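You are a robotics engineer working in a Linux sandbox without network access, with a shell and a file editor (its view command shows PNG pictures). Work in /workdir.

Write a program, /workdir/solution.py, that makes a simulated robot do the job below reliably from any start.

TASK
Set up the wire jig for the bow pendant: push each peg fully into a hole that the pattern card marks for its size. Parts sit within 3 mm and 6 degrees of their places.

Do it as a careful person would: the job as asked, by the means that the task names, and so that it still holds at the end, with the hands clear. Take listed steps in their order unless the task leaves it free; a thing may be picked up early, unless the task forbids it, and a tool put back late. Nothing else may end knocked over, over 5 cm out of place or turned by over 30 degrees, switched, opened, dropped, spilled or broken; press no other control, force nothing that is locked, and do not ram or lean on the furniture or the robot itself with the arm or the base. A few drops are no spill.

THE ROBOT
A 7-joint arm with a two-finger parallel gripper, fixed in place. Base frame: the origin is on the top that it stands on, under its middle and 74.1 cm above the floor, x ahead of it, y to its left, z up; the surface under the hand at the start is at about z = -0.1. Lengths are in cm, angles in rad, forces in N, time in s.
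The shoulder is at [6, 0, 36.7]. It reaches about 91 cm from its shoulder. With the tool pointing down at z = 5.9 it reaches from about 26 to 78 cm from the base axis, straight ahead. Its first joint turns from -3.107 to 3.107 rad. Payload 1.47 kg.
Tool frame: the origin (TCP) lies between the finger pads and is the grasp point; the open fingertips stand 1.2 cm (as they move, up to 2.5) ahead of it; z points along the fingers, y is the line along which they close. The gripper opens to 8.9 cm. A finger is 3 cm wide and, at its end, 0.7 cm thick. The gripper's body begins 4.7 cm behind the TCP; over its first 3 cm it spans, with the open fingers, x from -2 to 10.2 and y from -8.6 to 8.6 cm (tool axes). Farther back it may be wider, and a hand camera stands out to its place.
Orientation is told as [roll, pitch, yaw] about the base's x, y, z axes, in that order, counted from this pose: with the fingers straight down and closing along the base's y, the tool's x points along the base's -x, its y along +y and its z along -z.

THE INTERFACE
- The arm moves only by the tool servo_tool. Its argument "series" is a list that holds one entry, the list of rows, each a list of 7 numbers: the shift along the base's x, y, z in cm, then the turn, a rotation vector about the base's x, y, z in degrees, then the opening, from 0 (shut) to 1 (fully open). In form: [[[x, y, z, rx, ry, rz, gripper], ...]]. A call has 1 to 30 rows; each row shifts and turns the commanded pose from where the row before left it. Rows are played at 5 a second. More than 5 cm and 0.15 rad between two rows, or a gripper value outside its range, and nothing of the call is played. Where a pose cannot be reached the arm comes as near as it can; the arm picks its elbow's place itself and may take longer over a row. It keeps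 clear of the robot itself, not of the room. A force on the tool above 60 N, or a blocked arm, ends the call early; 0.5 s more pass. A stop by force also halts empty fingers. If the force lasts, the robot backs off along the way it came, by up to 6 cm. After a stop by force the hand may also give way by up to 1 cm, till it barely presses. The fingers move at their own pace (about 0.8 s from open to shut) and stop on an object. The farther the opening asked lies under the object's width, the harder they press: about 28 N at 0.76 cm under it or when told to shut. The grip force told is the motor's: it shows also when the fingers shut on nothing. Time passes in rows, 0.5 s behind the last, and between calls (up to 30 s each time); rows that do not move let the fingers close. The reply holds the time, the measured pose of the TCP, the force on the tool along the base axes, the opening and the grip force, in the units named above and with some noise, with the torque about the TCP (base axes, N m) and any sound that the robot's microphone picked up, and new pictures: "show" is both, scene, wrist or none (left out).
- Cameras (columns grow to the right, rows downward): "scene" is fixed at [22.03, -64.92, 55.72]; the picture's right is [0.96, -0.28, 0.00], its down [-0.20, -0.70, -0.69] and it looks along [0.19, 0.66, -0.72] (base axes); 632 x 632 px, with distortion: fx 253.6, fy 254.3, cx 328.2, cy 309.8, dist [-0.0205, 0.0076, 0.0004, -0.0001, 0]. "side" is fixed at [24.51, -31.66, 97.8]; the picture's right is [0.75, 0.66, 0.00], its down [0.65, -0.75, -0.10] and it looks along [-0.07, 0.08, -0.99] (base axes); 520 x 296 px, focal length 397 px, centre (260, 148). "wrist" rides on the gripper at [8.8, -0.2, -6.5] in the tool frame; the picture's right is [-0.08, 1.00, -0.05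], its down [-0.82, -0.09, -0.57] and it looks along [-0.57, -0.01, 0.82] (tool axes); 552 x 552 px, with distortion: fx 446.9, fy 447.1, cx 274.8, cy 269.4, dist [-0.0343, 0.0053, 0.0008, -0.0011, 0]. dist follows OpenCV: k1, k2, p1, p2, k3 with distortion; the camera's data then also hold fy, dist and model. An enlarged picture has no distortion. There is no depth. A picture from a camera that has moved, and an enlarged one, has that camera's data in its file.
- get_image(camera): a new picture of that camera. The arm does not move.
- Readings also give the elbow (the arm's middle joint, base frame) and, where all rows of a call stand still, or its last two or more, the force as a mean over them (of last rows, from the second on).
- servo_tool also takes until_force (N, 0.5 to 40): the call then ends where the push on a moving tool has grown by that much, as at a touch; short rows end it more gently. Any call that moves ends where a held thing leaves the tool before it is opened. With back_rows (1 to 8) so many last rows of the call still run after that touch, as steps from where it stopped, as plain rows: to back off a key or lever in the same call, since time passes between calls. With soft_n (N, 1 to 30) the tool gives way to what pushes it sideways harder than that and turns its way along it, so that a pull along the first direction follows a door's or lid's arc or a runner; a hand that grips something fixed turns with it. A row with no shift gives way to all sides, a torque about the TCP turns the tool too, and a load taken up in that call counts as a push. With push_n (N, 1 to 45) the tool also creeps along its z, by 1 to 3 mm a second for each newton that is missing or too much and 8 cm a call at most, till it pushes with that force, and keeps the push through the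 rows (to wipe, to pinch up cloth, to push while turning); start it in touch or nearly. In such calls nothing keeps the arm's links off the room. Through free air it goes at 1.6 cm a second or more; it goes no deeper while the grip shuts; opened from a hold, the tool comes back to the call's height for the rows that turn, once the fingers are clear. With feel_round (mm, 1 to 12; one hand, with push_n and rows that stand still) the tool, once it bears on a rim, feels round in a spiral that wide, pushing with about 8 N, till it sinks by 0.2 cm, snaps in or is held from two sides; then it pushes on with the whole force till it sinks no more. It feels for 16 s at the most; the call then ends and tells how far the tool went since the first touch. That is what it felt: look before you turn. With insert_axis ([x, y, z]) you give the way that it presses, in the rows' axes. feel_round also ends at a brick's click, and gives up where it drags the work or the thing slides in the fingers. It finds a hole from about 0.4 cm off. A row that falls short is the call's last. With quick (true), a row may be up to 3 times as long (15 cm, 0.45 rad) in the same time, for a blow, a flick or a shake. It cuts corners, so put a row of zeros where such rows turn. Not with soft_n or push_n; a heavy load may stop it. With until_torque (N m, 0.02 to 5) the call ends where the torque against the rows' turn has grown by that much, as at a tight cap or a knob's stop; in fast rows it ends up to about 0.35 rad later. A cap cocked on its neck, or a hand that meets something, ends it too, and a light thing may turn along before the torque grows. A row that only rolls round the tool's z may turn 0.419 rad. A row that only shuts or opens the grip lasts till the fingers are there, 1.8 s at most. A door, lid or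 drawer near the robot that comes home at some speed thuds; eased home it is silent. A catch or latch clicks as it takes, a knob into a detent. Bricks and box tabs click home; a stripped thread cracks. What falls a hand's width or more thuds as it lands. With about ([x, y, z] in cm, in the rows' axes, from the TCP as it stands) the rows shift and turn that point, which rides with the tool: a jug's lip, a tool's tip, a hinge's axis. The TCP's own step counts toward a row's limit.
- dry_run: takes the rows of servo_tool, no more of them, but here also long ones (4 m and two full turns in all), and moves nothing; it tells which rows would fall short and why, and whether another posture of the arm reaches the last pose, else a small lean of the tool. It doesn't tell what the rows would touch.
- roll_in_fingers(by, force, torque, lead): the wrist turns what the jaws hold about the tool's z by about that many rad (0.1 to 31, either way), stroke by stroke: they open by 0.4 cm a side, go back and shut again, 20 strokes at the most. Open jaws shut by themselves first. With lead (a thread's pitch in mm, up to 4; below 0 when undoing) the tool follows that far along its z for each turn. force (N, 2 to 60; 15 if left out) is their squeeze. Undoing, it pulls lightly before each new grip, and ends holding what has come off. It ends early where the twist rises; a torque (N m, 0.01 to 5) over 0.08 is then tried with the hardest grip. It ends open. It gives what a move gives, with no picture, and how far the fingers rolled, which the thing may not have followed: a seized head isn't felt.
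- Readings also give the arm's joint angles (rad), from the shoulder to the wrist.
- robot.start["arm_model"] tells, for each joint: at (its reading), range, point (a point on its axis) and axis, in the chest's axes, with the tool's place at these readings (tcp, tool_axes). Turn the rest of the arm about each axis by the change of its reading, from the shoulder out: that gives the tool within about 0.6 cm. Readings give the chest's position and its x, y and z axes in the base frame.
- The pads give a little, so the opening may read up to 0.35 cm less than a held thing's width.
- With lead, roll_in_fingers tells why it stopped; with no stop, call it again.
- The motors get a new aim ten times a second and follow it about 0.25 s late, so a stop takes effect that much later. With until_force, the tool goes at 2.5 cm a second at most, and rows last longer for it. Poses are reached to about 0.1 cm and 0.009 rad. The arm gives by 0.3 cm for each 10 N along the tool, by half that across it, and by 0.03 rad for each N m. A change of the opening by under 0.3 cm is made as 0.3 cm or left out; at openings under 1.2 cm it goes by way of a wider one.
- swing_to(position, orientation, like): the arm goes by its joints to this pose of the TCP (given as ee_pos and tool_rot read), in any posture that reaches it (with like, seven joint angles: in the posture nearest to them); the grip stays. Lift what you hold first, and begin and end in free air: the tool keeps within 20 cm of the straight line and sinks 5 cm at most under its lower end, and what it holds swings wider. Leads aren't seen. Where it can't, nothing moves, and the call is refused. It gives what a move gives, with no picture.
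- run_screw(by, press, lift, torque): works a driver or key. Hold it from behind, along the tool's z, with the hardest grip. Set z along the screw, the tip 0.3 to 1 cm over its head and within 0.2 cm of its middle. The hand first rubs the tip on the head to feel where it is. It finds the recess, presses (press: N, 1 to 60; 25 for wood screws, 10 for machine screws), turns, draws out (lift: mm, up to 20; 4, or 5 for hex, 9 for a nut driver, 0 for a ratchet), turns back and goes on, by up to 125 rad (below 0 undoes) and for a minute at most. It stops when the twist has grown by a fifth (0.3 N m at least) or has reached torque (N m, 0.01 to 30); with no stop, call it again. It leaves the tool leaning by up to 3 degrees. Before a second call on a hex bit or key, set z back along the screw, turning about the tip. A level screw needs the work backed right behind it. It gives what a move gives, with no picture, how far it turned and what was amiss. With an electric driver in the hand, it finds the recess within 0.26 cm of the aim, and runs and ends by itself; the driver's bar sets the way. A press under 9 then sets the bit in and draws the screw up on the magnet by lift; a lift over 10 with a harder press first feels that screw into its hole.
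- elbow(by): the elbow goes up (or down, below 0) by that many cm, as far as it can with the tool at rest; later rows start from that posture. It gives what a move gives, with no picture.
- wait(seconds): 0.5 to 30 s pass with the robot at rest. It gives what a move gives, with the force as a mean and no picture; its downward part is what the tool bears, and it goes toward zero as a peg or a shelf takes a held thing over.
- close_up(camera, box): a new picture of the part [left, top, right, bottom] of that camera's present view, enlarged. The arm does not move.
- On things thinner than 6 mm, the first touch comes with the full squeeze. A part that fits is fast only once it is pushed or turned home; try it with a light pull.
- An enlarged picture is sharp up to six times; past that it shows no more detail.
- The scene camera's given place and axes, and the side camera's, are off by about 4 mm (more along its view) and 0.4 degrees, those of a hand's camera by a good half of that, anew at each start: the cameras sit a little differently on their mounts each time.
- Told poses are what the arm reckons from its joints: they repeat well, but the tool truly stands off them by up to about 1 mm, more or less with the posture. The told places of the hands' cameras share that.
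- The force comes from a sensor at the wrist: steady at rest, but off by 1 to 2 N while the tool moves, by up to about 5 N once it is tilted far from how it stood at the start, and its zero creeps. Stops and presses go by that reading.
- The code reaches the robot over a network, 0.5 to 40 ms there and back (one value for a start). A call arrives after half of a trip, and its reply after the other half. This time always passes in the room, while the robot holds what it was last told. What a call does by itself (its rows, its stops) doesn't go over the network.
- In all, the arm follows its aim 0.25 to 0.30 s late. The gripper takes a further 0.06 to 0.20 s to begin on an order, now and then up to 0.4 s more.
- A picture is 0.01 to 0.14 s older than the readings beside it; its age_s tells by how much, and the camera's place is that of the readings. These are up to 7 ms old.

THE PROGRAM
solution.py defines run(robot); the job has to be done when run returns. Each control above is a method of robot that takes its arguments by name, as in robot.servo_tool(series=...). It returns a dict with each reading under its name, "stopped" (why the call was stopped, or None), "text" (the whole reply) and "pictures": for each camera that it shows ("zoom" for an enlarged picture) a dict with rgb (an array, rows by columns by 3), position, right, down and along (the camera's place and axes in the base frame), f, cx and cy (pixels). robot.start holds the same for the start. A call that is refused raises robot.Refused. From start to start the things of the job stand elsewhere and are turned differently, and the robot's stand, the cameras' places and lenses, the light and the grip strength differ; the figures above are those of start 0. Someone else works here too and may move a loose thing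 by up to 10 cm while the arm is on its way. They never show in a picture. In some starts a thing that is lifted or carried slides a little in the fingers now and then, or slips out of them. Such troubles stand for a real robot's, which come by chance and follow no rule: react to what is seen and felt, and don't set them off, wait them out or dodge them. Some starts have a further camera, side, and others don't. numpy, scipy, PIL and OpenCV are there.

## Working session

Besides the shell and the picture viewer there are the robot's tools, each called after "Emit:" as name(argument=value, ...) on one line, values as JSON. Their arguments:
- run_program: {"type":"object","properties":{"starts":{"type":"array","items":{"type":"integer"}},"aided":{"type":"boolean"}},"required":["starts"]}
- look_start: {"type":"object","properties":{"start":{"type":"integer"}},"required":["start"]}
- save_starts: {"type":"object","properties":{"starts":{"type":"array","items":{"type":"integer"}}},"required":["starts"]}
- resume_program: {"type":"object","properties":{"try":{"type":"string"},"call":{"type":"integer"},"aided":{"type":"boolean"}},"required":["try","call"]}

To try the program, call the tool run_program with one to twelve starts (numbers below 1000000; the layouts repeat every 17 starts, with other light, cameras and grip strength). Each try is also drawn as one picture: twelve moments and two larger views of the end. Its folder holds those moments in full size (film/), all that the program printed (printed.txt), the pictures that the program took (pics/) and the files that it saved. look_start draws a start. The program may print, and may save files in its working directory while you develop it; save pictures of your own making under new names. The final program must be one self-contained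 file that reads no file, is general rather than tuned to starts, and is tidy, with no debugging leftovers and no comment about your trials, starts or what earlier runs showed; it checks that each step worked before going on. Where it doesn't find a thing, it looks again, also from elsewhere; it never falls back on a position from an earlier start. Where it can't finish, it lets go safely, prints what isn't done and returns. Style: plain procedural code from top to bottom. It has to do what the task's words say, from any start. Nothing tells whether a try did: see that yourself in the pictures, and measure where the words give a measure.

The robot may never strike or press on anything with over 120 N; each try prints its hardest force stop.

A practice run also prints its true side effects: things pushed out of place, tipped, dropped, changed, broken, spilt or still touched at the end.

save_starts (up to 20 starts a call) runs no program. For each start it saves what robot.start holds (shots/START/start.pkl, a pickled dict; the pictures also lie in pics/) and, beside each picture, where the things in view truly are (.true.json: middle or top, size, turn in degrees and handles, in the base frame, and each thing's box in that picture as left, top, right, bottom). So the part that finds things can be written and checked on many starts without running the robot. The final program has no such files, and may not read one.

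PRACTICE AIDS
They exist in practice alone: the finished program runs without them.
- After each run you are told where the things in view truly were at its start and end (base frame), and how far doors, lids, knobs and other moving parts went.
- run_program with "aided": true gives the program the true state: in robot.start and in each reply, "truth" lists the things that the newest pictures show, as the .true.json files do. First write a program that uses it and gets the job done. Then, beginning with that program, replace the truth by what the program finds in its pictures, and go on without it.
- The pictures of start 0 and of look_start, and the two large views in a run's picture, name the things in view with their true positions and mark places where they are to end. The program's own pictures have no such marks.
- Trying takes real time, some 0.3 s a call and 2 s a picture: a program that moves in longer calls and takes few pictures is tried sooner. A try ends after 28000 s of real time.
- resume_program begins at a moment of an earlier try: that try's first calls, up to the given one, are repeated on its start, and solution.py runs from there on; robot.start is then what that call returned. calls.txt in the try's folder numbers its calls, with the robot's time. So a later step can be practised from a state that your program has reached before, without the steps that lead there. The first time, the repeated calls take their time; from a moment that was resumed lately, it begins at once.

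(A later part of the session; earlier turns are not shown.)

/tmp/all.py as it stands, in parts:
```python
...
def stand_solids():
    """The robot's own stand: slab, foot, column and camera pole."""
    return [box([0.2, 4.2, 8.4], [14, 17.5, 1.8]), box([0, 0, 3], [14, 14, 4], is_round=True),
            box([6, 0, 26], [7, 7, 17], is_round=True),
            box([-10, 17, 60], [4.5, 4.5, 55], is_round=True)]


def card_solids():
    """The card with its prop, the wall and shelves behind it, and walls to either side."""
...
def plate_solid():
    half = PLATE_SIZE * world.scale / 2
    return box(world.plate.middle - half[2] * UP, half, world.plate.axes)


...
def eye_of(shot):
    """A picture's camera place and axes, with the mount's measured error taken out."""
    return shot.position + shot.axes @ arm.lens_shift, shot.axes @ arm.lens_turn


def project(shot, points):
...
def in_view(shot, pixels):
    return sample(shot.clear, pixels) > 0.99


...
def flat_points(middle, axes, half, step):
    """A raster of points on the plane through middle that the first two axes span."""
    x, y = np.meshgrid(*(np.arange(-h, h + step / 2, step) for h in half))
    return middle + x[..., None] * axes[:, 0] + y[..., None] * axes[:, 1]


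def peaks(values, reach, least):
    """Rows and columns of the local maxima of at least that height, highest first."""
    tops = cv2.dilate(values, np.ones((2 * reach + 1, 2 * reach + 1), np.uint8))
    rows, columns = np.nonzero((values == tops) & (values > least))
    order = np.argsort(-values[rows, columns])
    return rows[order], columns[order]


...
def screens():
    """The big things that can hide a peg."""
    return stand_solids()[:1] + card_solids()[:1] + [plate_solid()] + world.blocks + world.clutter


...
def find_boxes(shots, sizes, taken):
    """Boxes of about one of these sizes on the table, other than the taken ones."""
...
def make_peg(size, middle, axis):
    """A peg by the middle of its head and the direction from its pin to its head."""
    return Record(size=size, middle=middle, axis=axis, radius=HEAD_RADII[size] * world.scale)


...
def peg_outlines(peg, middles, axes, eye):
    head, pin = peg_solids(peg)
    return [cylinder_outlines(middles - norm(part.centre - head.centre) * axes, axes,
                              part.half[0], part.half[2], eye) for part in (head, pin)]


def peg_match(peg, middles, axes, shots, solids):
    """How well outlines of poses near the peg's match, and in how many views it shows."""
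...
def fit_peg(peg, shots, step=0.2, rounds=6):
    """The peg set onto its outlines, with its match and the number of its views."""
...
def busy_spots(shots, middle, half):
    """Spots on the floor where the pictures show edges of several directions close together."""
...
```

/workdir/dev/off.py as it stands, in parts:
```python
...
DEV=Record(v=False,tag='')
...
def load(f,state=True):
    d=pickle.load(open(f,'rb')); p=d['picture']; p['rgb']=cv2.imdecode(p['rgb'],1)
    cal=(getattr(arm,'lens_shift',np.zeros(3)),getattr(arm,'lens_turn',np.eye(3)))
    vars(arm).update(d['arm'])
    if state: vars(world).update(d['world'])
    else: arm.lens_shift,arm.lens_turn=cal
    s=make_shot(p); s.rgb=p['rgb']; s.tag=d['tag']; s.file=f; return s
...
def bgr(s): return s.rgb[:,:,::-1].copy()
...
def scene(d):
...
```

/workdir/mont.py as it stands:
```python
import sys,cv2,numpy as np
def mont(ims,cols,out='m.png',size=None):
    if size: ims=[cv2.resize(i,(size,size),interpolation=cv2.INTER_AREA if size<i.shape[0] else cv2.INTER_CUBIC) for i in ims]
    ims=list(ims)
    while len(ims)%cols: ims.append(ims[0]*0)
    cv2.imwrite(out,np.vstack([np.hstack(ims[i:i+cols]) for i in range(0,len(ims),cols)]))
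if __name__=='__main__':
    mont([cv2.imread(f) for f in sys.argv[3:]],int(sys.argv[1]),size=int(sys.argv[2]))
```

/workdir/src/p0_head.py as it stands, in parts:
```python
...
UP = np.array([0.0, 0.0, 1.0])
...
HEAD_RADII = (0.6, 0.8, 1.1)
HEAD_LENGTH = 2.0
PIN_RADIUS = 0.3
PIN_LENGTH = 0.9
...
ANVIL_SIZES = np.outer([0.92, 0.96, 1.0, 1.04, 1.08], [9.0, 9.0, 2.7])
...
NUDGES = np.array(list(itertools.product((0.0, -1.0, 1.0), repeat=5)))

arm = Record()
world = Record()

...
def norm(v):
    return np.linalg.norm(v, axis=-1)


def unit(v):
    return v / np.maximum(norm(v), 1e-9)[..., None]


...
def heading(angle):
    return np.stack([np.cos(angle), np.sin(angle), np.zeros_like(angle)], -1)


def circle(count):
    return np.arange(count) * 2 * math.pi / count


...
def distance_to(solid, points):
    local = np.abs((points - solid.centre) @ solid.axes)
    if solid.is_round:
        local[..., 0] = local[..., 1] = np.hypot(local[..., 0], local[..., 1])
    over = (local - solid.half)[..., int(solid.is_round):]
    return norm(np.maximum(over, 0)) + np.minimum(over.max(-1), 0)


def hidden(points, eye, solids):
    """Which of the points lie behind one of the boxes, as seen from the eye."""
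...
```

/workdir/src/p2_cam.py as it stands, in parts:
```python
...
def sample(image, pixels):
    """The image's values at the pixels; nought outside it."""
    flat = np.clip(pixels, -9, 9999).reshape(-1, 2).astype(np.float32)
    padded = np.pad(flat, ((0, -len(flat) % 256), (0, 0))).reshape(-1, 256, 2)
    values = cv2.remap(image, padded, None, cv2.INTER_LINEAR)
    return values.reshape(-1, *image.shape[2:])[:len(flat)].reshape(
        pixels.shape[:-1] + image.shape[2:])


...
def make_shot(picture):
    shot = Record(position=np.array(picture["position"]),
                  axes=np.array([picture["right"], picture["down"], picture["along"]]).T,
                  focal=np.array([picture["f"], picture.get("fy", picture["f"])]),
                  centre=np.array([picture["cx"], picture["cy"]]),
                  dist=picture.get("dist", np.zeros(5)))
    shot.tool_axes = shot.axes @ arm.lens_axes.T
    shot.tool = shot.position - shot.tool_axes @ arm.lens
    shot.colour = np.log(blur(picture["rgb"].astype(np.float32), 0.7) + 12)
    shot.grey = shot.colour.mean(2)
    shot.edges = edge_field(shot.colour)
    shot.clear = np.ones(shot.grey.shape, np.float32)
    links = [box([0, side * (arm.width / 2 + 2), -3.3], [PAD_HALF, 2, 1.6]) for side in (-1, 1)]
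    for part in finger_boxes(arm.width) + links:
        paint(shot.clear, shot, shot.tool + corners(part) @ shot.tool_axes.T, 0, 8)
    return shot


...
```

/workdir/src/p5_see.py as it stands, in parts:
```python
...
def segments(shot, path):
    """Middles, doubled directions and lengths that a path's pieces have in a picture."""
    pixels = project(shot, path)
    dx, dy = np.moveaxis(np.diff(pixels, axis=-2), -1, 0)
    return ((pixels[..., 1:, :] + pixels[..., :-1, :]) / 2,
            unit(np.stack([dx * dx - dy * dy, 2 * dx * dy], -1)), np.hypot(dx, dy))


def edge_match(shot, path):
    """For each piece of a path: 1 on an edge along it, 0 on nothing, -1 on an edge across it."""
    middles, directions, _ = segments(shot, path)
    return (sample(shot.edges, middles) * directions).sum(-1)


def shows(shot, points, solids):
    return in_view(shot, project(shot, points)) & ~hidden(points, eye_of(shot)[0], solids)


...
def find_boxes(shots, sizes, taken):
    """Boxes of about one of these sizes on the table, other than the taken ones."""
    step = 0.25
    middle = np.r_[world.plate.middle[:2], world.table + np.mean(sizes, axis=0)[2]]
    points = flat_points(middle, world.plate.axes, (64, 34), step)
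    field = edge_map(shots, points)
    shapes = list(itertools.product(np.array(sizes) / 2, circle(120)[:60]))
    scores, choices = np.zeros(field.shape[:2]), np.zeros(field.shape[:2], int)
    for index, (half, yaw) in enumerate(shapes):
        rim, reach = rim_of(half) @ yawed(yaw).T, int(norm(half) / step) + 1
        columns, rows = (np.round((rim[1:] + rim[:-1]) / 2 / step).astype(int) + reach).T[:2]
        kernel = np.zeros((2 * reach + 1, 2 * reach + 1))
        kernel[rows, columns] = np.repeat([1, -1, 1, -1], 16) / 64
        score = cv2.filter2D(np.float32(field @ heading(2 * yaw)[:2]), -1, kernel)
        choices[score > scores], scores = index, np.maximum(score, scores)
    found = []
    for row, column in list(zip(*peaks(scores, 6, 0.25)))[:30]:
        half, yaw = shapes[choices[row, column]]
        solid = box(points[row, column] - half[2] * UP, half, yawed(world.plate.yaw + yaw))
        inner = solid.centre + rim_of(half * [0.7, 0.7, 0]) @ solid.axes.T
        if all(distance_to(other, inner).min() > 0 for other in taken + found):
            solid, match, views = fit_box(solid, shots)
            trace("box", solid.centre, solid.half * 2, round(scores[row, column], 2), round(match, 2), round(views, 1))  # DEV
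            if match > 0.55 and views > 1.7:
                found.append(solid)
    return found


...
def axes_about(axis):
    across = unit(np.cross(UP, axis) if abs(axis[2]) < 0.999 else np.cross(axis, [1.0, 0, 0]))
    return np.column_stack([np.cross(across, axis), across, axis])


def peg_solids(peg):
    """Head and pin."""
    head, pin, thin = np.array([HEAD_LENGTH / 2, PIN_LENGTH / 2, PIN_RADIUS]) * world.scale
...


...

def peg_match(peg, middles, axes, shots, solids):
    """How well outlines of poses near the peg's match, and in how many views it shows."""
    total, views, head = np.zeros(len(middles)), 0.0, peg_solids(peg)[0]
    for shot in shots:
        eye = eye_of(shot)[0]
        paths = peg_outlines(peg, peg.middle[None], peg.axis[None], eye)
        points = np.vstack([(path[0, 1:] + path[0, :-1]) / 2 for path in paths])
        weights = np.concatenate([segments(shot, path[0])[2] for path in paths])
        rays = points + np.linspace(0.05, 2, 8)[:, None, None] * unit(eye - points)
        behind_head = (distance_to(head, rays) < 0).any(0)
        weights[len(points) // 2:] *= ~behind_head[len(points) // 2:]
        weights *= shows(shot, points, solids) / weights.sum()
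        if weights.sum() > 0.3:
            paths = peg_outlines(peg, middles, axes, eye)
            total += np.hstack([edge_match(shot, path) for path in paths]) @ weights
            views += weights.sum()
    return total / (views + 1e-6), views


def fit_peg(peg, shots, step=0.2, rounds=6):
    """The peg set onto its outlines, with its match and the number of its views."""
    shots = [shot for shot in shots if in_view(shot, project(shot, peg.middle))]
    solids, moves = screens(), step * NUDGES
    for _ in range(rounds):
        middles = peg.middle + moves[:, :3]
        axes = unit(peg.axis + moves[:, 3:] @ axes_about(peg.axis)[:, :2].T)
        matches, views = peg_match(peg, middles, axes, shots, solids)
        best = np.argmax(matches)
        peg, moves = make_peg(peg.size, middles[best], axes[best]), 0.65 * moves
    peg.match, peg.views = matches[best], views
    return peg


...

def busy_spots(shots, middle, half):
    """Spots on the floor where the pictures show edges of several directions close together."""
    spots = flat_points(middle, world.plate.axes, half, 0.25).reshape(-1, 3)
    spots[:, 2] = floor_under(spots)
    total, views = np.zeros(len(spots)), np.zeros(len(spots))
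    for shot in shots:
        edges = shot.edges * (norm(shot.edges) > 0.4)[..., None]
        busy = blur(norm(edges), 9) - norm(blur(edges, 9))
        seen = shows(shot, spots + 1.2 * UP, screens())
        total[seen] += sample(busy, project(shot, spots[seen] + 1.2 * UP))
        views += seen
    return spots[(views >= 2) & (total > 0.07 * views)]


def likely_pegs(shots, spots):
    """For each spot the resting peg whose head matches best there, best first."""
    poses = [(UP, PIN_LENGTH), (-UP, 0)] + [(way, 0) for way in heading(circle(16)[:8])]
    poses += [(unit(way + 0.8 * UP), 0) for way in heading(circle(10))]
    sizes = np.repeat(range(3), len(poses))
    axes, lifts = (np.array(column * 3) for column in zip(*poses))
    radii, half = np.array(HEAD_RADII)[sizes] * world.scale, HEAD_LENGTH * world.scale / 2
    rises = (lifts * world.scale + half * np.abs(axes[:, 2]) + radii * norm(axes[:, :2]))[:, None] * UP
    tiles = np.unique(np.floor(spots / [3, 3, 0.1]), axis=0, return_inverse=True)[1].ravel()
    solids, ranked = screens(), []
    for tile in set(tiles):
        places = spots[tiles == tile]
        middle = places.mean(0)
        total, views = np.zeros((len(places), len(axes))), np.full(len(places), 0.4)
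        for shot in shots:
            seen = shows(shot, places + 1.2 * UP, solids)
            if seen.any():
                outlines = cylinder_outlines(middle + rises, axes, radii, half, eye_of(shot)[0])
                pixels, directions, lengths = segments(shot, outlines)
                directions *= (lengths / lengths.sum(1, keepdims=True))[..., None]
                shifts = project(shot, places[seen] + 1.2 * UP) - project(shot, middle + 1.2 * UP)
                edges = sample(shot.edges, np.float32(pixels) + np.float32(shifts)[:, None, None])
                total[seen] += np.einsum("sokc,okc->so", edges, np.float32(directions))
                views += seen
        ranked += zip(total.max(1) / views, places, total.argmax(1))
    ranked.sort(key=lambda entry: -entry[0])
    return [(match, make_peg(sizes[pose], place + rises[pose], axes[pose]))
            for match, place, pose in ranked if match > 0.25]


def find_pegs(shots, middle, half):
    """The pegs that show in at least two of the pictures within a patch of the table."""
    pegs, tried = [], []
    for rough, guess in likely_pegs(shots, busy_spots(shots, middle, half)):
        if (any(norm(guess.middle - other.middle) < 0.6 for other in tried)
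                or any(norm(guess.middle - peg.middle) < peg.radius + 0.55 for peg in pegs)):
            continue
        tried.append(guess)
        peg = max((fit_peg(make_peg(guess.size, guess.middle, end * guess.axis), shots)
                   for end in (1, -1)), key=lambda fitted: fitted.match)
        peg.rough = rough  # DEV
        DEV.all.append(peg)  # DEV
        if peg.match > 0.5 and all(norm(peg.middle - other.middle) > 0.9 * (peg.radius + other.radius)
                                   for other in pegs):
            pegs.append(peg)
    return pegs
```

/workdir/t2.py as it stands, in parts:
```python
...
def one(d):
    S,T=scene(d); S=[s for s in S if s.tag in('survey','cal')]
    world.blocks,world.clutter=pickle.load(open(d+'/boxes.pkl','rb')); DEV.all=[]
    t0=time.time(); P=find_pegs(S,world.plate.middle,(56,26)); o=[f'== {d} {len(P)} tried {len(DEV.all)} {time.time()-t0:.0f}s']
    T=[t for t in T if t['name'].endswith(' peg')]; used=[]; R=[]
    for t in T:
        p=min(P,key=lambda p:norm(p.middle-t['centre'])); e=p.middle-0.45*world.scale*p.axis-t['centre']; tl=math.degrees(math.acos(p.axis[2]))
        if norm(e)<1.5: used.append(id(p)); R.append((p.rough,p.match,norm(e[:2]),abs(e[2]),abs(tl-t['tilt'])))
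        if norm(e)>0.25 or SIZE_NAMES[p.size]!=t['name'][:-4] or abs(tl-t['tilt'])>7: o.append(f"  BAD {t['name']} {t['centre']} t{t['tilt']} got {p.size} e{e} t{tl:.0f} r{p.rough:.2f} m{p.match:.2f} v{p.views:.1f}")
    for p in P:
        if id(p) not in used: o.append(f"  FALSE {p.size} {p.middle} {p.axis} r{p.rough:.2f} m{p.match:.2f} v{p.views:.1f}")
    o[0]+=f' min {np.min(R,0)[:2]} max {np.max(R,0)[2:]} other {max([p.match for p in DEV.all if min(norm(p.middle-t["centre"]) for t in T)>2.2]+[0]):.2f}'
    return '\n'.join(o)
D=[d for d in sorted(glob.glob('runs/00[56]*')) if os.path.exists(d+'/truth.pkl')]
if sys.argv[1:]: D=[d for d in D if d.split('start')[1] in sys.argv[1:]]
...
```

```bash
cd /workdir && cat >> dev/off.py <<'E'
def crop(s,peg,R=40,k=3,draw=True,at=None):
    c=project(s,peg.middle if at is None else at); M=np.array([[k,0,k*(R-c[0])],[0,k,k*(R-c[1])]])
    im=cv2.warpAffine(bgr(s),M,(2*R*k,2*R*k),flags=cv2.INTER_CUBIC); im=(255*(im/255.)**0.7).astype(np.uint8)
    if draw:
        for path in peg_outlines(peg,peg.middle[None],peg.axis[None],eye_of(s)[0]):
            for p in project(s,path[0])*k+M[:,2]: cv2.circle(im,(int(round(p[0])),int(round(p[1]))),1,(0,0,255),-1)
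    return im
def label(im,t): cv2.putText(im,t,(3,14),0,0.45,(0,255,0),1); return im
E
cat > t.py <<'E'
exec(open('dev/off.py').read())
ims=[]
for d,L in (('runs/006_start8',[(0,[33.2,22,-.1],90),(0,[15.9,16.9,-.1],90),(2,[40,10,.7],0)]),('runs/006_start0',[(1,[39.4,2.8,.7],90),(0,[23.4,-.4,.5],90)])):
    S,T=scene(d); S=[s for s in S if s.tag in('survey','cal')]
    world.blocks,world.clutter=pickle.load(open(d+'/boxes.pkl','rb')); DEV.all=[]
    if d[-1]=='8':
        DEV.v=True; find_boxes(S,ANVIL_SIZES,stand_solids()+card_solids()[:2]+[plate_solid()]+world.blocks); DEV.v=False
    for k,c,t in L:
        c=np.array(min(T,key=lambda t:norm(np.array(t['centre'])-c))['centre'])
        sp=busy_spots(S,c,(2,2)); print(len(sp), norm((sp-c)[:,:2]).min() if len(sp) else None)
        A=heading(circle(12)) if t else [UP]
        p=max((fit_peg(make_peg(k,c+.45*a,a),S) for a in A),key=lambda p:p.match); print(p)
        V=[s for s in S if in_view(s,project(s,p.middle))][:7]
        r=[label(crop(s,p),'%.2f %.2f'%tuple(float(np.ravel(x)[0]) for x in peg_match(p,p.middle[None],p.axis[None],[s],screens()))) for s in V]; ims+=r+[r[0]*0]*(7-len(r))
mont(ims,7)
E
python3 t.py
```

```text
Traceback (most recent call last):
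  File "/workdir/t.py", line 10, in <module>
    sp=busy_spots(S,c,(2,2)); print(len(sp), norm((sp-c)[:,:2]).min() if len(sp) else None)
  File "/tmp/all.py", line 952, in busy_spots
    total[seen] += sample(busy, project(shot, spots[seen] + 1.2 * UP))
                   ~~~~~~^^^^^^^^^^^^^^^^^^^^^^^^^^^^^^^^^^^^^^^^^^^^^
  File "/tmp/all.py", line 392, in sample
    values = cv2.remap(image, padded, None, cv2.INTER_LINEAR)
cv2.error: OpenCV(4.12.0) /io/opencv/modules/imgproc/src/imgwarp.cpp:1703: error: (-215:Assertion failed) !_map1.empty() in function 'remap'
```

View /workdir/m.png

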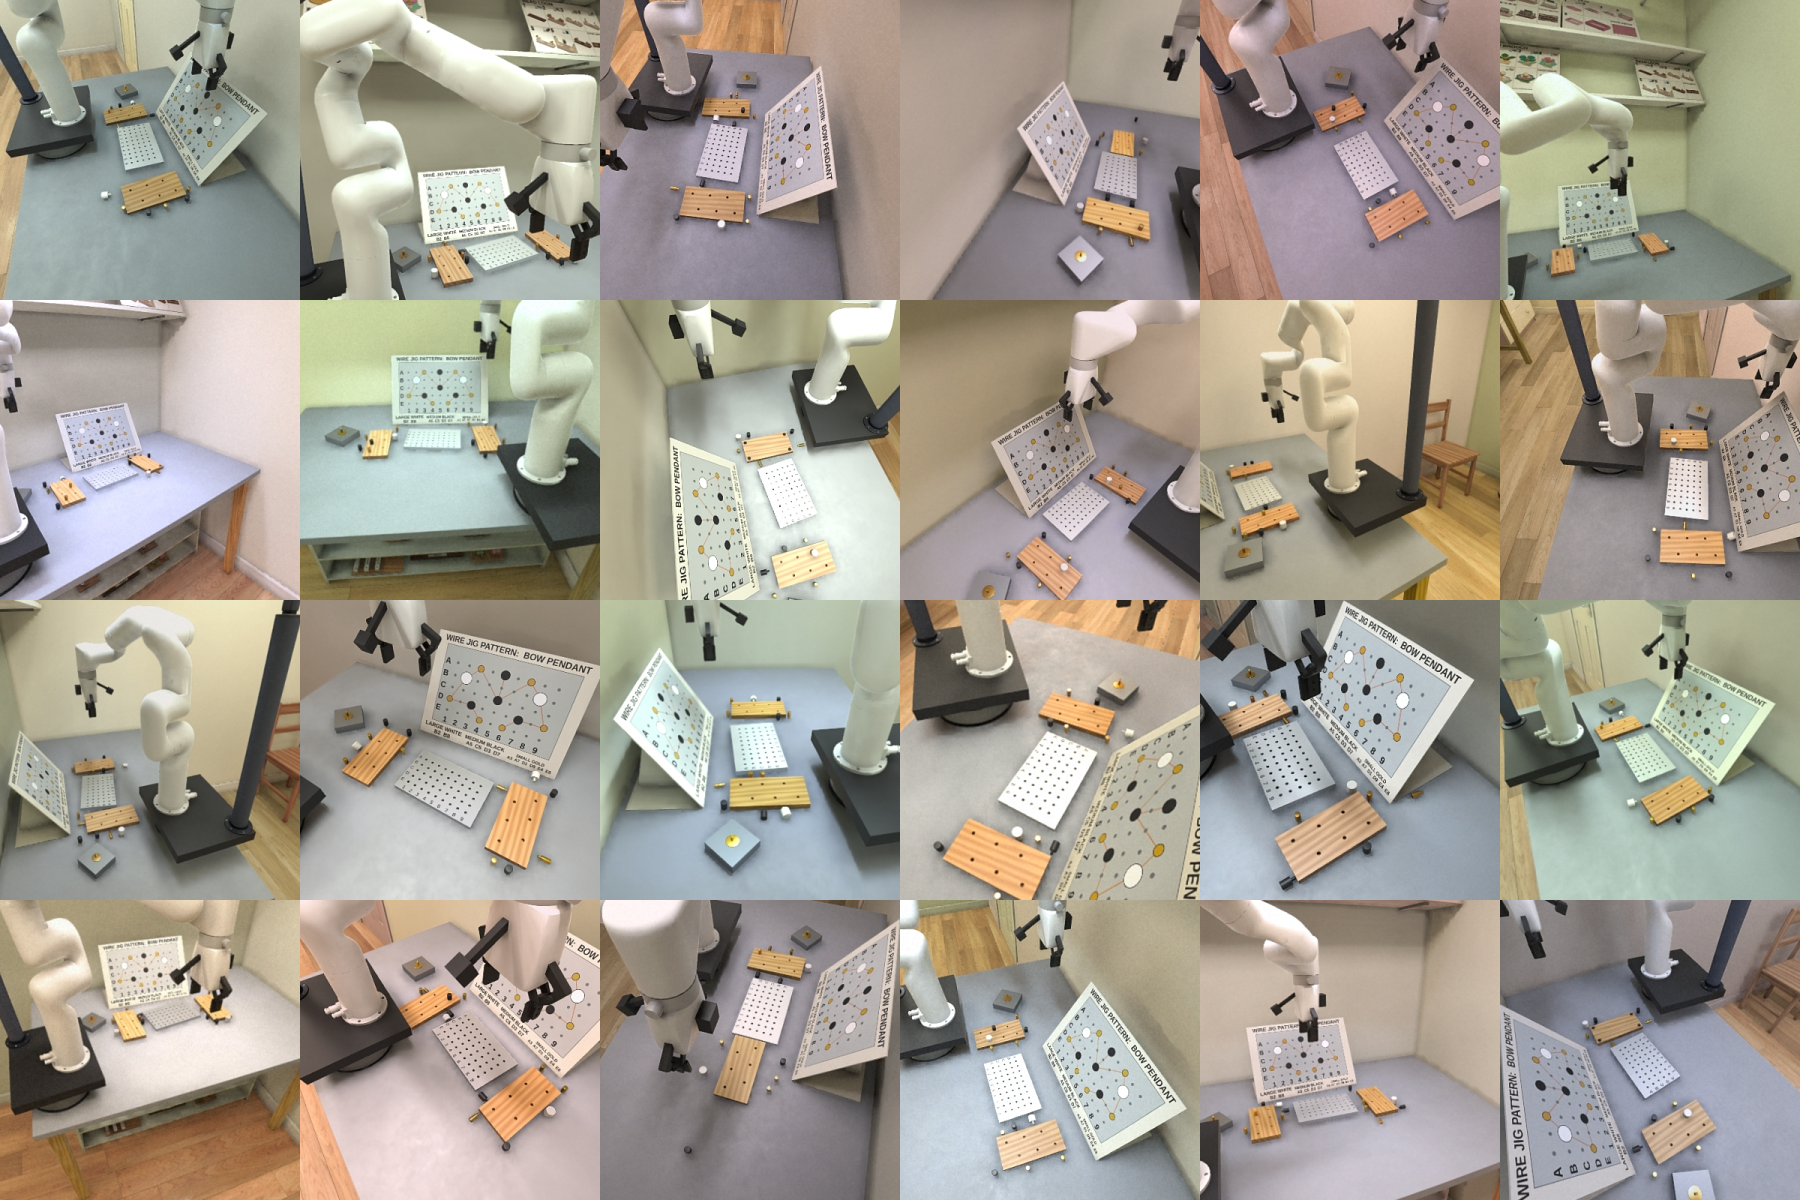

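```bash
cd /workdir && sed -i 's/((0, -len(flat) % 256), (0, 0))/((0, 256 - len(flat) % 256), (0, 0))/' src/p2_cam.py && python3 t.py
```

```text
278 0.0
namespace(size=0, middle=array([33.08, 22.41, -0.1 ]), axis=array([-0.3 ,  0.95,  0.  ]), radius=np.float64(0.5654648127833092), match=np.float64(0.493105881106657), views=np.float64(7.667259868355619))
263 0.0
namespace(size=0, middle=array([15.46, 16.82, -0.12]), axis=array([-1.  , -0.08, -0.02]), radius=np.float64(0.5654648127833092), match=np.float64(0.4342285320211874), views=np.float64(5.2738442826983665))
284 0.0
namespace(size=2, middle=array([39.9 , 10.27,  1.1 ]), axis=array([-0.02,  0.01,  1.  ]), radius=np.float64(1.0366854901027336), match=np.float64(0.6830040890861107), views=np.float64(5.265613299876772))
286 0.0
namespace(size=1, middle=array([39.83,  2.76,  0.68]), axis=array([1.  , 0.02, 0.  ]), radius=np.float64(0.7793014739662444), match=np.float64(0.5745952695653713), views=np.float64(5.641257350264905))
264 0.0
namespace(size=0, middle=array([23.5 , -0.85,  0.53]), axis=array([ 0.06, -1.  ,  0.03]), radius=np.float64(0.5844761054746832), match=np.float64(0.5292718868806073), views=np.float64(5.897612448278075))
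```

View /workdir/m.png

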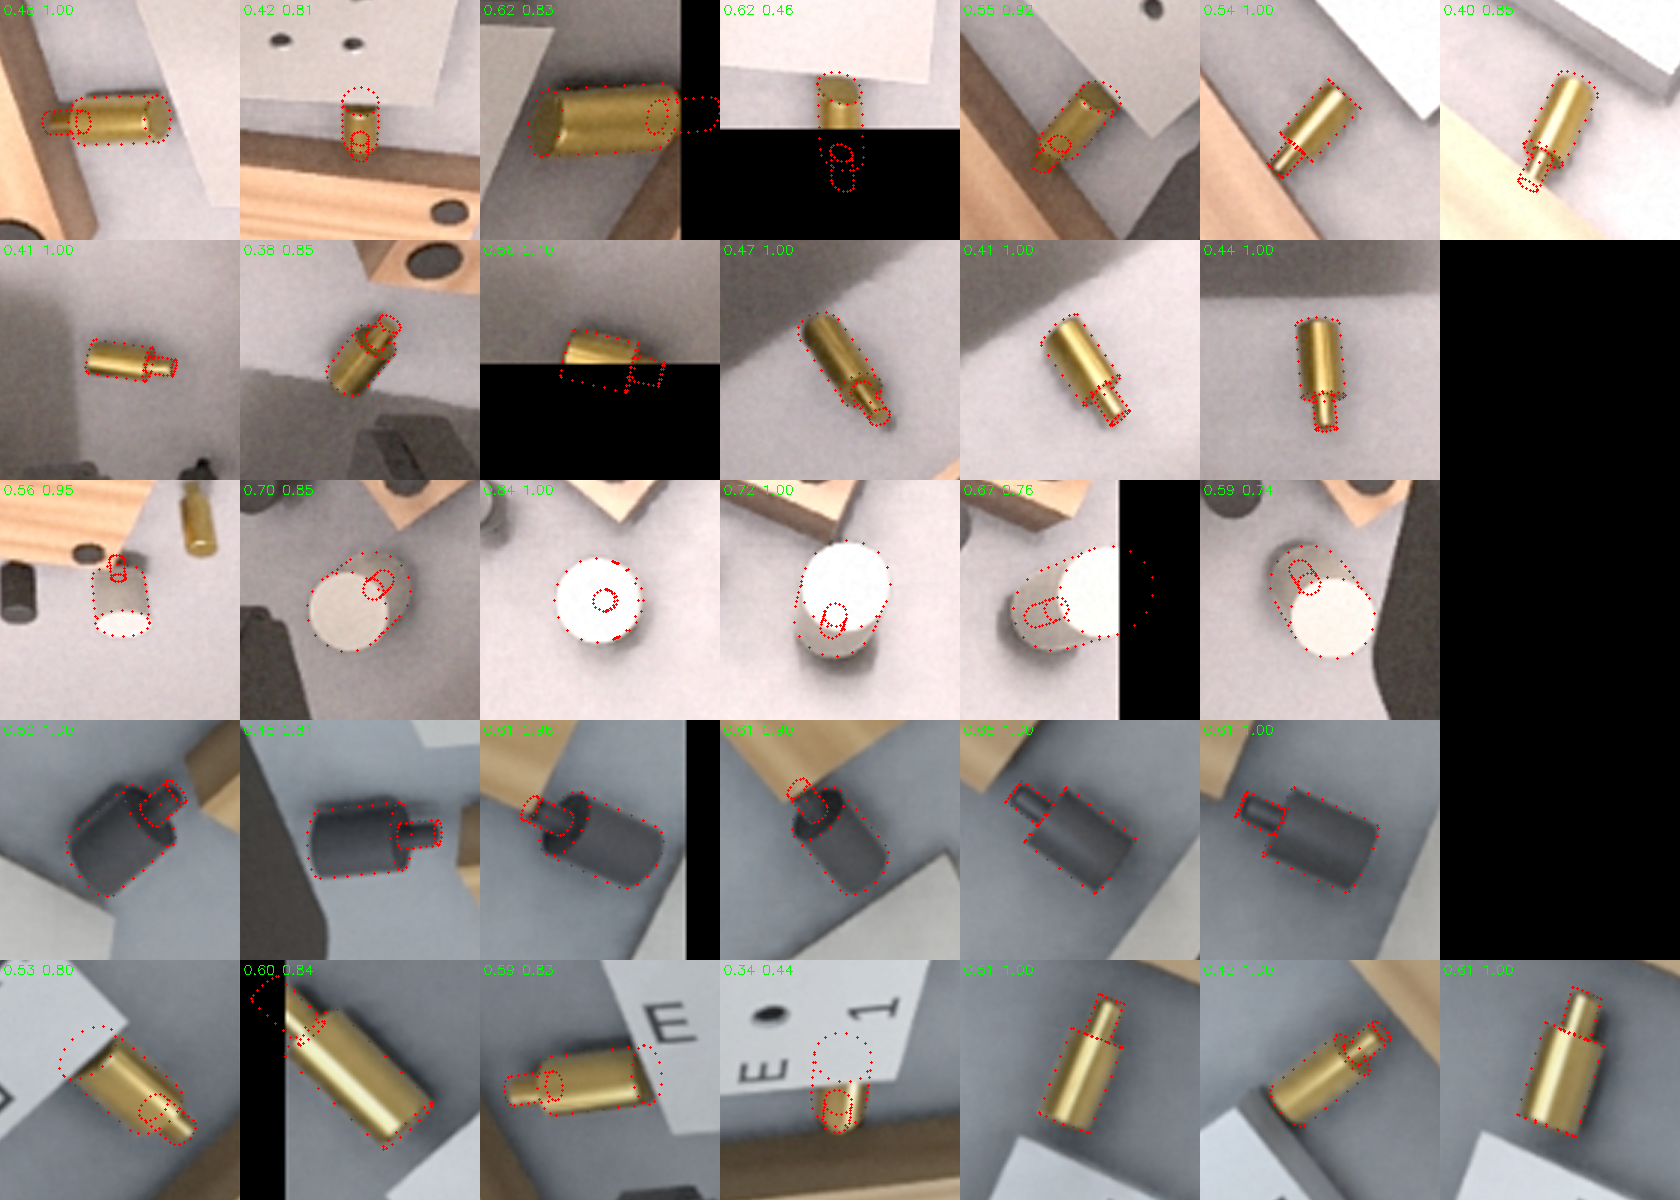

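```bash
cd /workdir && python3 - <<'E'
s=open('src/p5_see.py').read()
a=s.index('def peg_match'); b=s.index('def fit_peg')
s=s[:a]+'''def outline_weights(peg, shot, solids):
    """The share that each piece has of a peg's outline in a picture; nought where it is hidden."""
    eye, points, weights = eye_of(shot)[0], [], []
    paths = peg_outlines(peg, peg.middle[None], peg.axis[None], eye)
    for (path,), other_part in zip(paths, peg_solids(peg)[::-1]):
        points.append((path[1:] + path[:-1]) / 2)
        rays = points[-1] + np.linspace(-2, 2, 21)[:, None, None] * unit(eye - points[-1])
        is_free = (distance_to(other_part, rays) > 0.04).all(0)
        weights.append(segments(shot, path)[2] * OUTLINE_WEIGHTS * is_free)
    return np.hstack(weights) / np.sum(weights) * shows(shot, np.vstack(points), solids)


def peg_match(peg, middles, axes, shots, solids):
    """How well outlines of poses near the peg's match, and in how many views it shows."""
    total, views = np.zeros(len(middles)), 0.0
    for shot in shots:
        weights = outline_weights(peg, shot, solids)
        if weights.sum() > 0.3:
            paths = peg_outlines(peg, middles, axes, eye_of(shot)[0])
            total += np.hstack([edge_match(shot, path) for path in paths]) @ weights
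            views += weights.sum()
    return total / (views + 1e-6), views


def tint_of(peg, shots):
    """How much yellower and how much brighter than its pictures a peg's head is."""
    inside = peg.middle + 0.5 * peg.radius * NUDGES[::9, :3]
    colours = np.vstack([(sample(shot.colour, project(shot, inside)) - shot.usual)
                         [shows(shot, inside, screens())] for shot in shots] + [np.zeros(3)])
    return np.median(colours[:, 0] - colours[:, 2]), np.median(colours[:, 1])


'''+s[b:]
s=s.replace('''                directions *= (lengths''','''                lengths *= OUTLINE_WEIGHTS
                directions *= (lengths''')
s=s.replace("peg.rough = rough  # DEV","peg.rough = rough; peg.tint = np.array(tint_of(peg, shots))  # DEV")
s=s.replace("list(zip(*peaks(scores, 6, 0.25)))[:30]","list(zip(*peaks(scores, 6, 0.25)))[:80]")
open('src/p5_see.py','w').write(s)
s=open('src/p0_head.py').read()
s=s.replace('''
arm = Record()''','''# The pieces of a cylinder's outline; those that run across its own body count less.
OUTLINE_WEIGHTS = np.repeat([1.0, 0.3, 1.0], [8, 8, 20])

arm = Record()''')
open('src/p0_head.py','w').write(s)
s=open('src/p2_cam.py').read()
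s=s.replace('''shot.tool_axes.T, 0, 8)
''','''shot.tool_axes.T, 0, 8)
    shot.usual = np.median(shot.colour[shot.clear > 0][::50], axis=0)
''')
open('src/p2_cam.py','w').write(s)
s=open('t2.py').read()
s=s.replace('''    return '\\n'.join(o)''','''    o.append('   tints '+' '.join(f"{k}:{np.min([p.tint for p in P if p.size==k],0)}{np.max([p.tint for p in P if p.size==k],0)}" for k in range(3)))
    return '\\n'.join(o)''')
open('t2.py','w').write(s)
E
export OMP_NUM_THREADS=1 OPENBLAS_NUM_THREADS=1; python3 t2.py
cat > t.py <<'E'
exec(open('dev/off.py').read())
for d in ('runs/006_start8','runs/006_start12'):
    S,T=scene(d); t=[t for t in T if 'steel' in t['name']][0]
    world.blocks,world.clutter=pickle.load(open(d+'/boxes.pkl','rb'))
    print([round(float(distance_to(o,np.array(t['centre']))),1) for o in stand_solids()+card_solids()+[plate_solid()]+world.blocks])
    DEV.v=True; find_boxes([s for s in S if s.tag in('survey','cal')],ANVIL_SIZES,stand_solids()+card_solids()[:2]+[plate_solid()]+world.blocks); DEV.v=False
E
python3 t.py
```

```text
== runs/005_start1 12 tried 18 10s min [0.42 0.63] max [0.15 0.11 6.08] other 0.47
   tints 0:[ 0.67 -0.49][ 0.89 -0.25] 1:[-0.02 -1.05][ 0.02 -0.77] 2:[0.04 0.26][0.08 0.31]
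== runs/006_start0 12 tried 21 9s min [0.33 0.65] max [0.11 0.05 1.88] other 0.49
   tints 0:[ 0.57 -0.17][0.74 0.11] 1:[-0.07 -0.85][-0.04 -0.6 ] 2:[0.01 0.47][0.05 0.53]
== runs/006_start10 13 tried 27 12s min [0.52 0.66] max [0.15 0.12 2.43] other 0.53
  FALSE 1 [ 12.64 -11.42   0.06] [ 0.99  0.03 -0.16] r0.25 m0.53 v1.0
   tints 0:[ 0.77 -0.37][ 1.18 -0.2 ] 1:[-0.05 -0.99][ 0.   -0.36] 2:[0.   0.28][0.02 0.37]
== runs/006_start11 12 tried 17 8s min [0.4  0.52] max [  0.59   0.92 179.14] other 0.41
  BAD medium peg [41.2, -40.7, 1.0] t0 got 1 e[ 0.01 -0.01  0.92] t179 r0.55 m0.76 v3.0
  BAD large peg [42.8, -29.9, 0.7] t45 got 2 e[0.57 0.17 0.62] t70 r0.40 m0.52 v2.0
   tints 0:[ 0.94 -0.29][ 1.25 -0.05] 1:[-0.05 -0.81][ 0.01 -0.5 ] 2:[0.06 0.41][0.08 0.53]
== runs/006_start12 11 tried 20 8s min [0.36 0.59] max [  0.16   0.97 178.67] other 0.46
  BAD large peg [24.6, -1.0, 1.0] t0 got 2 e[0.08 0.03 0.97] t179 r0.64 m0.77 v4.0
  BAD large peg [11.0, -44.5, 0.7] t91 got 1 e[11.44  1.78  0.39] t2 r0.54 m0.61 v5.8
   tints 0:[ 0.54 -0.41][0.76 0.03] 1:[-0.04 -0.85][-0.01 -0.66] 2:[0.01 0.56][0.01 0.56]
== runs/006_start2 13 tried 30 12s min [0.31 0.58] max [0.18 0.12 3.18] other 0.54
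  FALSE 2 [30.29 18.03  3.35] [ 0.45  0.36 -0.82] r0.34 m0.54 v3.5
   tints 0:[ 0.63 -0.44][0.8  0.08] 1:[-0.03 -0.87][ 0.   -0.65] 2:[ 0.01 -0.25][0.9  0.43]
== runs/006_start3 11 tried 17 9s min [0.34 0.6 ] max [  0.18   0.99 179.28] other 0.45
  BAD large peg [42.2, 5.9, 0.7] t0 got 2 e[ 0.02 -0.12  0.99] t179 r0.54 m0.79 v3.3
  BAD medium peg [23.4, -60.7, 0.7] t0 got 2 e[-3.43 20.42  0.03] t1 r0.52 m0.75 v4.8
   tints 0:[ 0.62 -0.42][ 1.01 -0.14] 1:[-0.07 -0.97][-0.05 -0.65] 2:[-0.    0.28][0.   0.44]
== runs/006_start4 12 tried 19 11s min [0.45 0.67] max [0.09 0.07 3.55] other 0.48
   tints 0:[ 0.81 -0.39][ 0.97 -0.27] 1:[-0.04 -1.11][ 0.11 -0.85] 2:[0.03 0.26][0.08 0.37]
== runs/006_start5 12 tried 13 9s min [0.31 0.61] max [  0.12   0.75 180.  ] other 0.45
  BAD medium peg [36.7, 34.6, 0.7] t180 got 1 e[-0.04 -0.07 -0.75] t0 r0.48 m0.70 v5.5
  BAD small peg [63.8, 16.4, -0.1] t90 got 0 e[ 0.   -0.02 -0.24] t103 r0.31 m0.61 v3.0
   tints 0:[ 0.62 -0.41][ 0.88 -0.17] 1:[-0.03 -1.18][ 0.02 -0.91] 2:[-0.02  0.31][0.09 0.35]
== runs/006_start6 13 tried 18 12s min [0.44 0.65] max [0.1  0.19 3.22] other 0.60
  FALSE 0 [14.51 35.36  0.25] [ 0.84 -0.51  0.21] r0.25 m0.60 v1.3
   tints 0:[-0.05 -0.65][ 0.88 -0.22] 1:[-0.01 -1.11][ 0.   -0.86] 2:[ 0.03 -0.  ][0.08 0.2 ]
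== runs/006_start7 12 tried 24 11s min [0.43 0.64] max [0.11 0.09 2.55] other 0.45
   tints 0:[ 0.52 -0.32][ 0.66 -0.13] 1:[-0.03 -0.96][ 0.03 -0.72] 2:[0.03 0.4 ][0.05 0.41]
== runs/006_start8 12 tried 19 11s min [0.38 0.61] max [0.14 0.1  3.9 ] other 0.37
   tints 0:[ 0.7  -0.56][ 0.83 -0.45] 1:[-0.03 -1.31][-0.   -0.96] 2:[-0.05  0.01][-0.01  0.2 ]
== runs/006_start9 12 tried 16 9s min [0.37 0.6 ] max [0.21 0.15 4.28] other 0.46
   tints 0:[ 0.54 -0.39][ 0.73 -0.31] 1:[-0.06 -1.02][ 0.  -0.6] 2:[0.03 0.26][0.07 0.35]
[52.0, 62.8, 68.3, 62.3, 13.6, 27.9, 68.0, 15.2, 88.8, 25.1, 50.8, 8.7]
[22.0, 22.3, 24.9, 42.0, 16.0, 25.3, 67.8, 15.1, 88.9, 25.8, 53.0, 12.5]
```

```bash
cd /workdir && cat > t.py <<'E'
exec(open('dev/off.py').read())
d='runs/006_start8'
S,T=scene(d); t=[t for t in T if 'steel' in t['name']][0]
world.blocks,world.clutter=pickle.load(open(d+'/boxes.pkl','rb'))
_p=peaks
def peaks(v,a,b):
    r=_p(v,a,b); pts=flat_points(world.plate.middle, world.plate.axes, (64, 34), .25); print([(pts[i,j][:2],round(v[i,j],2)) for i,j in list(zip(*r))[:8]]); return r
DEV.v=True; find_boxes([s for s in S if s.tag in('survey','cal')],ANVIL_SIZES,stand_solids()+card_solids()[:2]+[plate_solid()]+world.blocks); print(world.blocks)
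E
python3 t.py
```

```text
[]
[namespace(centre=array([29.27, 15.65, -0.06]), half=array([9.19, 4.55, 0.85]), axes=array([[ 1. , -0.1,  0. ],
       [ 0.1,  1. ,  0. ],
       [ 0. ,  0. ,  1. ]]), is_round=False), namespace(centre=array([25.14, 57.49,  0.14]), half=array([9.19, 4.55, 0.85]), axes=array([[ 1. , -0.1,  0. ],
       [ 0.1,  1. ,  0. ],
       [ 0. ,  0. ,  1. ]]), is_round=False)]
```

```bash
cd /workdir && python3 - <<'E'
s=open('src/p5_see.py').read()
s=s.replace("peaks(scores, 6, 0.25)))[:80]","peaks(scores, 6, 0.15)))[:60]")
a=s.index('def tint_of'); b=s.index('def busy_spots')
s=s[:a]+'''def has_its_colour(peg, shots):
    """Small pegs are gold, medium ones black and large ones white."""
    inside = peg.middle + 0.5 * peg.radius * NUDGES[::9, :3]
    colours = np.vstack([(sample(shot.colour, project(shot, inside)) - shot.usual)
                         [shows(shot, inside, screens())] for shot in shots] + [np.zeros(3)])
    yellow, bright = np.median(colours[:, 0] - colours[:, 2]), np.median(colours[:, 1])
    return (yellow > 0.25, yellow < 0.3 and bright < -0.2, yellow < 0.3 and bright > -0.35)[peg.size]


def floor_under(points):
    """The height of the table, the plate or the block under each point."""
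    heights = np.full(points.shape[:-1], world.table)
    for solid in [plate_solid()] + world.blocks + world.clutter:
        inside = (np.abs((points - solid.centre) @ solid.axes) < solid.half)[..., :2].all(-1)
        heights[inside] = solid.centre[2] + solid.half[2]
    return heights


def depths_of(radius, axes):
    """How far the head and the pin reach down from the head's middle."""
    upright, level = axes[..., 2] * world.scale, norm(axes[..., :2])
    return (HEAD_LENGTH / 2 * np.abs(upright) + radius * level,
            (HEAD_LENGTH / 2 + PIN_LENGTH) * upright + PIN_RADIUS * level)


def unrest(radius, middles, axes):
    """By how much pegs in these poses would float, or sink into something with no hole."""
    floor, (head, pin) = floor_under(middles), depths_of(radius, axes)
    height, lowest = middles[:, 2] - floor, np.maximum(head, pin)
    return np.maximum(height - lowest, np.where(floor > world.table, head, lowest) - height)


def fit_peg(peg, shots, step=0.2, rounds=6):
    """The resting peg set onto its outlines, with its match and the number of its views."""
    shots = [shot for shot in shots if in_view(shot, project(shot, peg.middle))]
    solids, moves = screens(), step * NUDGES
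    for _ in range(rounds):
        middles = peg.middle + moves[:, :3]
        axes = unit(peg.axis + moves[:, 3:] @ axes_about(peg.axis)[:, :2].T)
        matches, views = peg_match(peg, middles, axes, shots, solids)
        matches -= 0.4 * np.maximum(unrest(peg.radius, middles, axes) - 0.05, 0)
        best = np.argmax(matches)
        peg, moves = make_peg(peg.size, middles[best], axes[best]), 0.65 * moves
    peg.match, peg.views = matches[best], views
    if abs(peg.axis[2]) > 0.99 or abs(peg.axis[2]) < 0.12:
        peg.axis = unit(peg.axis * ([0, 0, 1] if abs(peg.axis[2]) > 0.5 else [1, 1, 0]))
    return peg


'''+s[b:]
s=s.replace('''    radii, half = np.array(HEAD_RADII)[sizes] * world.scale, HEAD_LENGTH * world.scale / 2
    rises = (lifts * world.scale + half * np.abs(axes[:, 2]) + radii * norm(axes[:, :2]))[:, None] * UP
''','''    radii, half = np.array(HEAD_RADII)[sizes] * world.scale, HEAD_LENGTH * world.scale / 2
    rises = np.outer(lifts * world.scale + depths_of(radii, axes)[0], UP)
''')
a=s.index('        if peg.match > 0.5 and all')
s=s[:a]+'''        is_apart = all(norm(peg.middle - other.middle) > 0.9 * (peg.radius + other.radius)
                       for other in pegs)
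        if is_apart and peg.match > 0.5 and peg.views > 1.5 and has_its_colour(peg, shots):
            pegs.append(peg)
    return pegs
'''
s=s.replace("for match, place, pose in ranked if match > 0.25]","for match, place, pose in ranked if match > 0.23]")
open('src/p5_see.py','w').write(s)
s=open('t2.py').read()
s=s.replace("world.blocks,world.clutter=pickle.load(open(d+'/boxes.pkl','rb')); DEV.all=[]","""world.blocks,world.clutter=pickle.load(open(d+'/boxes.pkl','rb')); DEV.all=[]
    if not world.clutter:
        world.clutter=find_boxes(S,ANVIL_SIZES,stand_solids()+card_solids()[:2]+[plate_solid()]+world.blocks); print(len(world.clutter)); pickle.dump((world.blocks,world.clutter),open(d+'/boxes.pkl','wb'))""")
s=s.replace("for t in T)>2.2]","for t in T)>2.2 and p.views>1.5 and has_its_colour(p,S)]")
s='\n'.join(l for l in s.split('\n') if 'tints' not in l)
open('t2.py','w').write(s)
E
sed -i 's/; peg.tint = np.array(tint_of(peg, shots))//' src/p5_see.py; export OMP_NUM_THREADS=1 OPENBLAS_NUM_THREADS=1; python3 t2.py
```

```text
1
1
== runs/005_start1 12 tried 26 12s min [0.42 0.63] max [0.14 0.08 0.  ] other 0.36
== runs/006_start0 12 tried 34 11s min [0.33 0.6 ] max [ 0.26  0.08 15.23] other 0.40
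  BAD medium peg [38.9, -40.7, 1.3] t0 got 1 e[0.05 0.26 0.08] t15 r0.40 m0.60 v3.4
== runs/006_start10 12 tried 43 17s min [0.52 0.66] max [0.12 0.1  0.  ] other 0.43
== runs/006_start11 12 tried 26 10s min [0.4  0.57] max [0.59 0.1  2.27] other 0.38
  BAD large peg [42.8, -29.9, 0.7] t45 got 2 e[0.53 0.25 0.1 ] t47 r0.40 m0.57 v2.0
== runs/006_start12 11 tried 19 8s min [0.36 0.59] max [0.15 0.09 0.  ] other 0.35
  BAD large peg [11.0, -44.5, 0.7] t91 got 1 e[11.45  1.77  0.39] t0 r0.54 m0.61 v5.8
== runs/006_start2 12 tried 47 16s min [0.31 0.58] max [0.17 0.09 0.55] other 0.47
== runs/006_start3 11 tried 28 11s min [0.34 0.6 ] max [0.17 0.1  0.  ] other 0.37
  BAD medium peg [23.4, -60.7, 0.7] t0 got 2 e[-3.42 20.42  0.03] t0 r0.52 m0.75 v4.8
== runs/006_start4 12 tried 41 17s min [0.45 0.67] max [0.1  0.08 1.  ] other 0.37
== runs/006_start5 12 tried 15 9s min [0.31 0.63] max [0.1 0.1 1. ] other 0.00
== runs/006_start6 12 tried 21 12s min [0.44 0.62] max [0.09 0.11 1.  ] other 0.24
== runs/006_start7 12 tried 27 12s min [0.43 0.64] max [0.1  0.06 0.  ] other 0.32
== runs/006_start8 12 tried 27 13s min [0.38 0.62] max [0.11 0.07 0.  ] other 0.35
== runs/006_start9 12 tried 23 11s min [0.37 0.6 ] max [  0.22   0.9  180.  ] other 0.34
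  BAD large peg [30.8, 6.4, 2.0] t0 got 2 e[-0.12 -0.08  0.9 ] t180 r0.62 m0.78 v4.1
```

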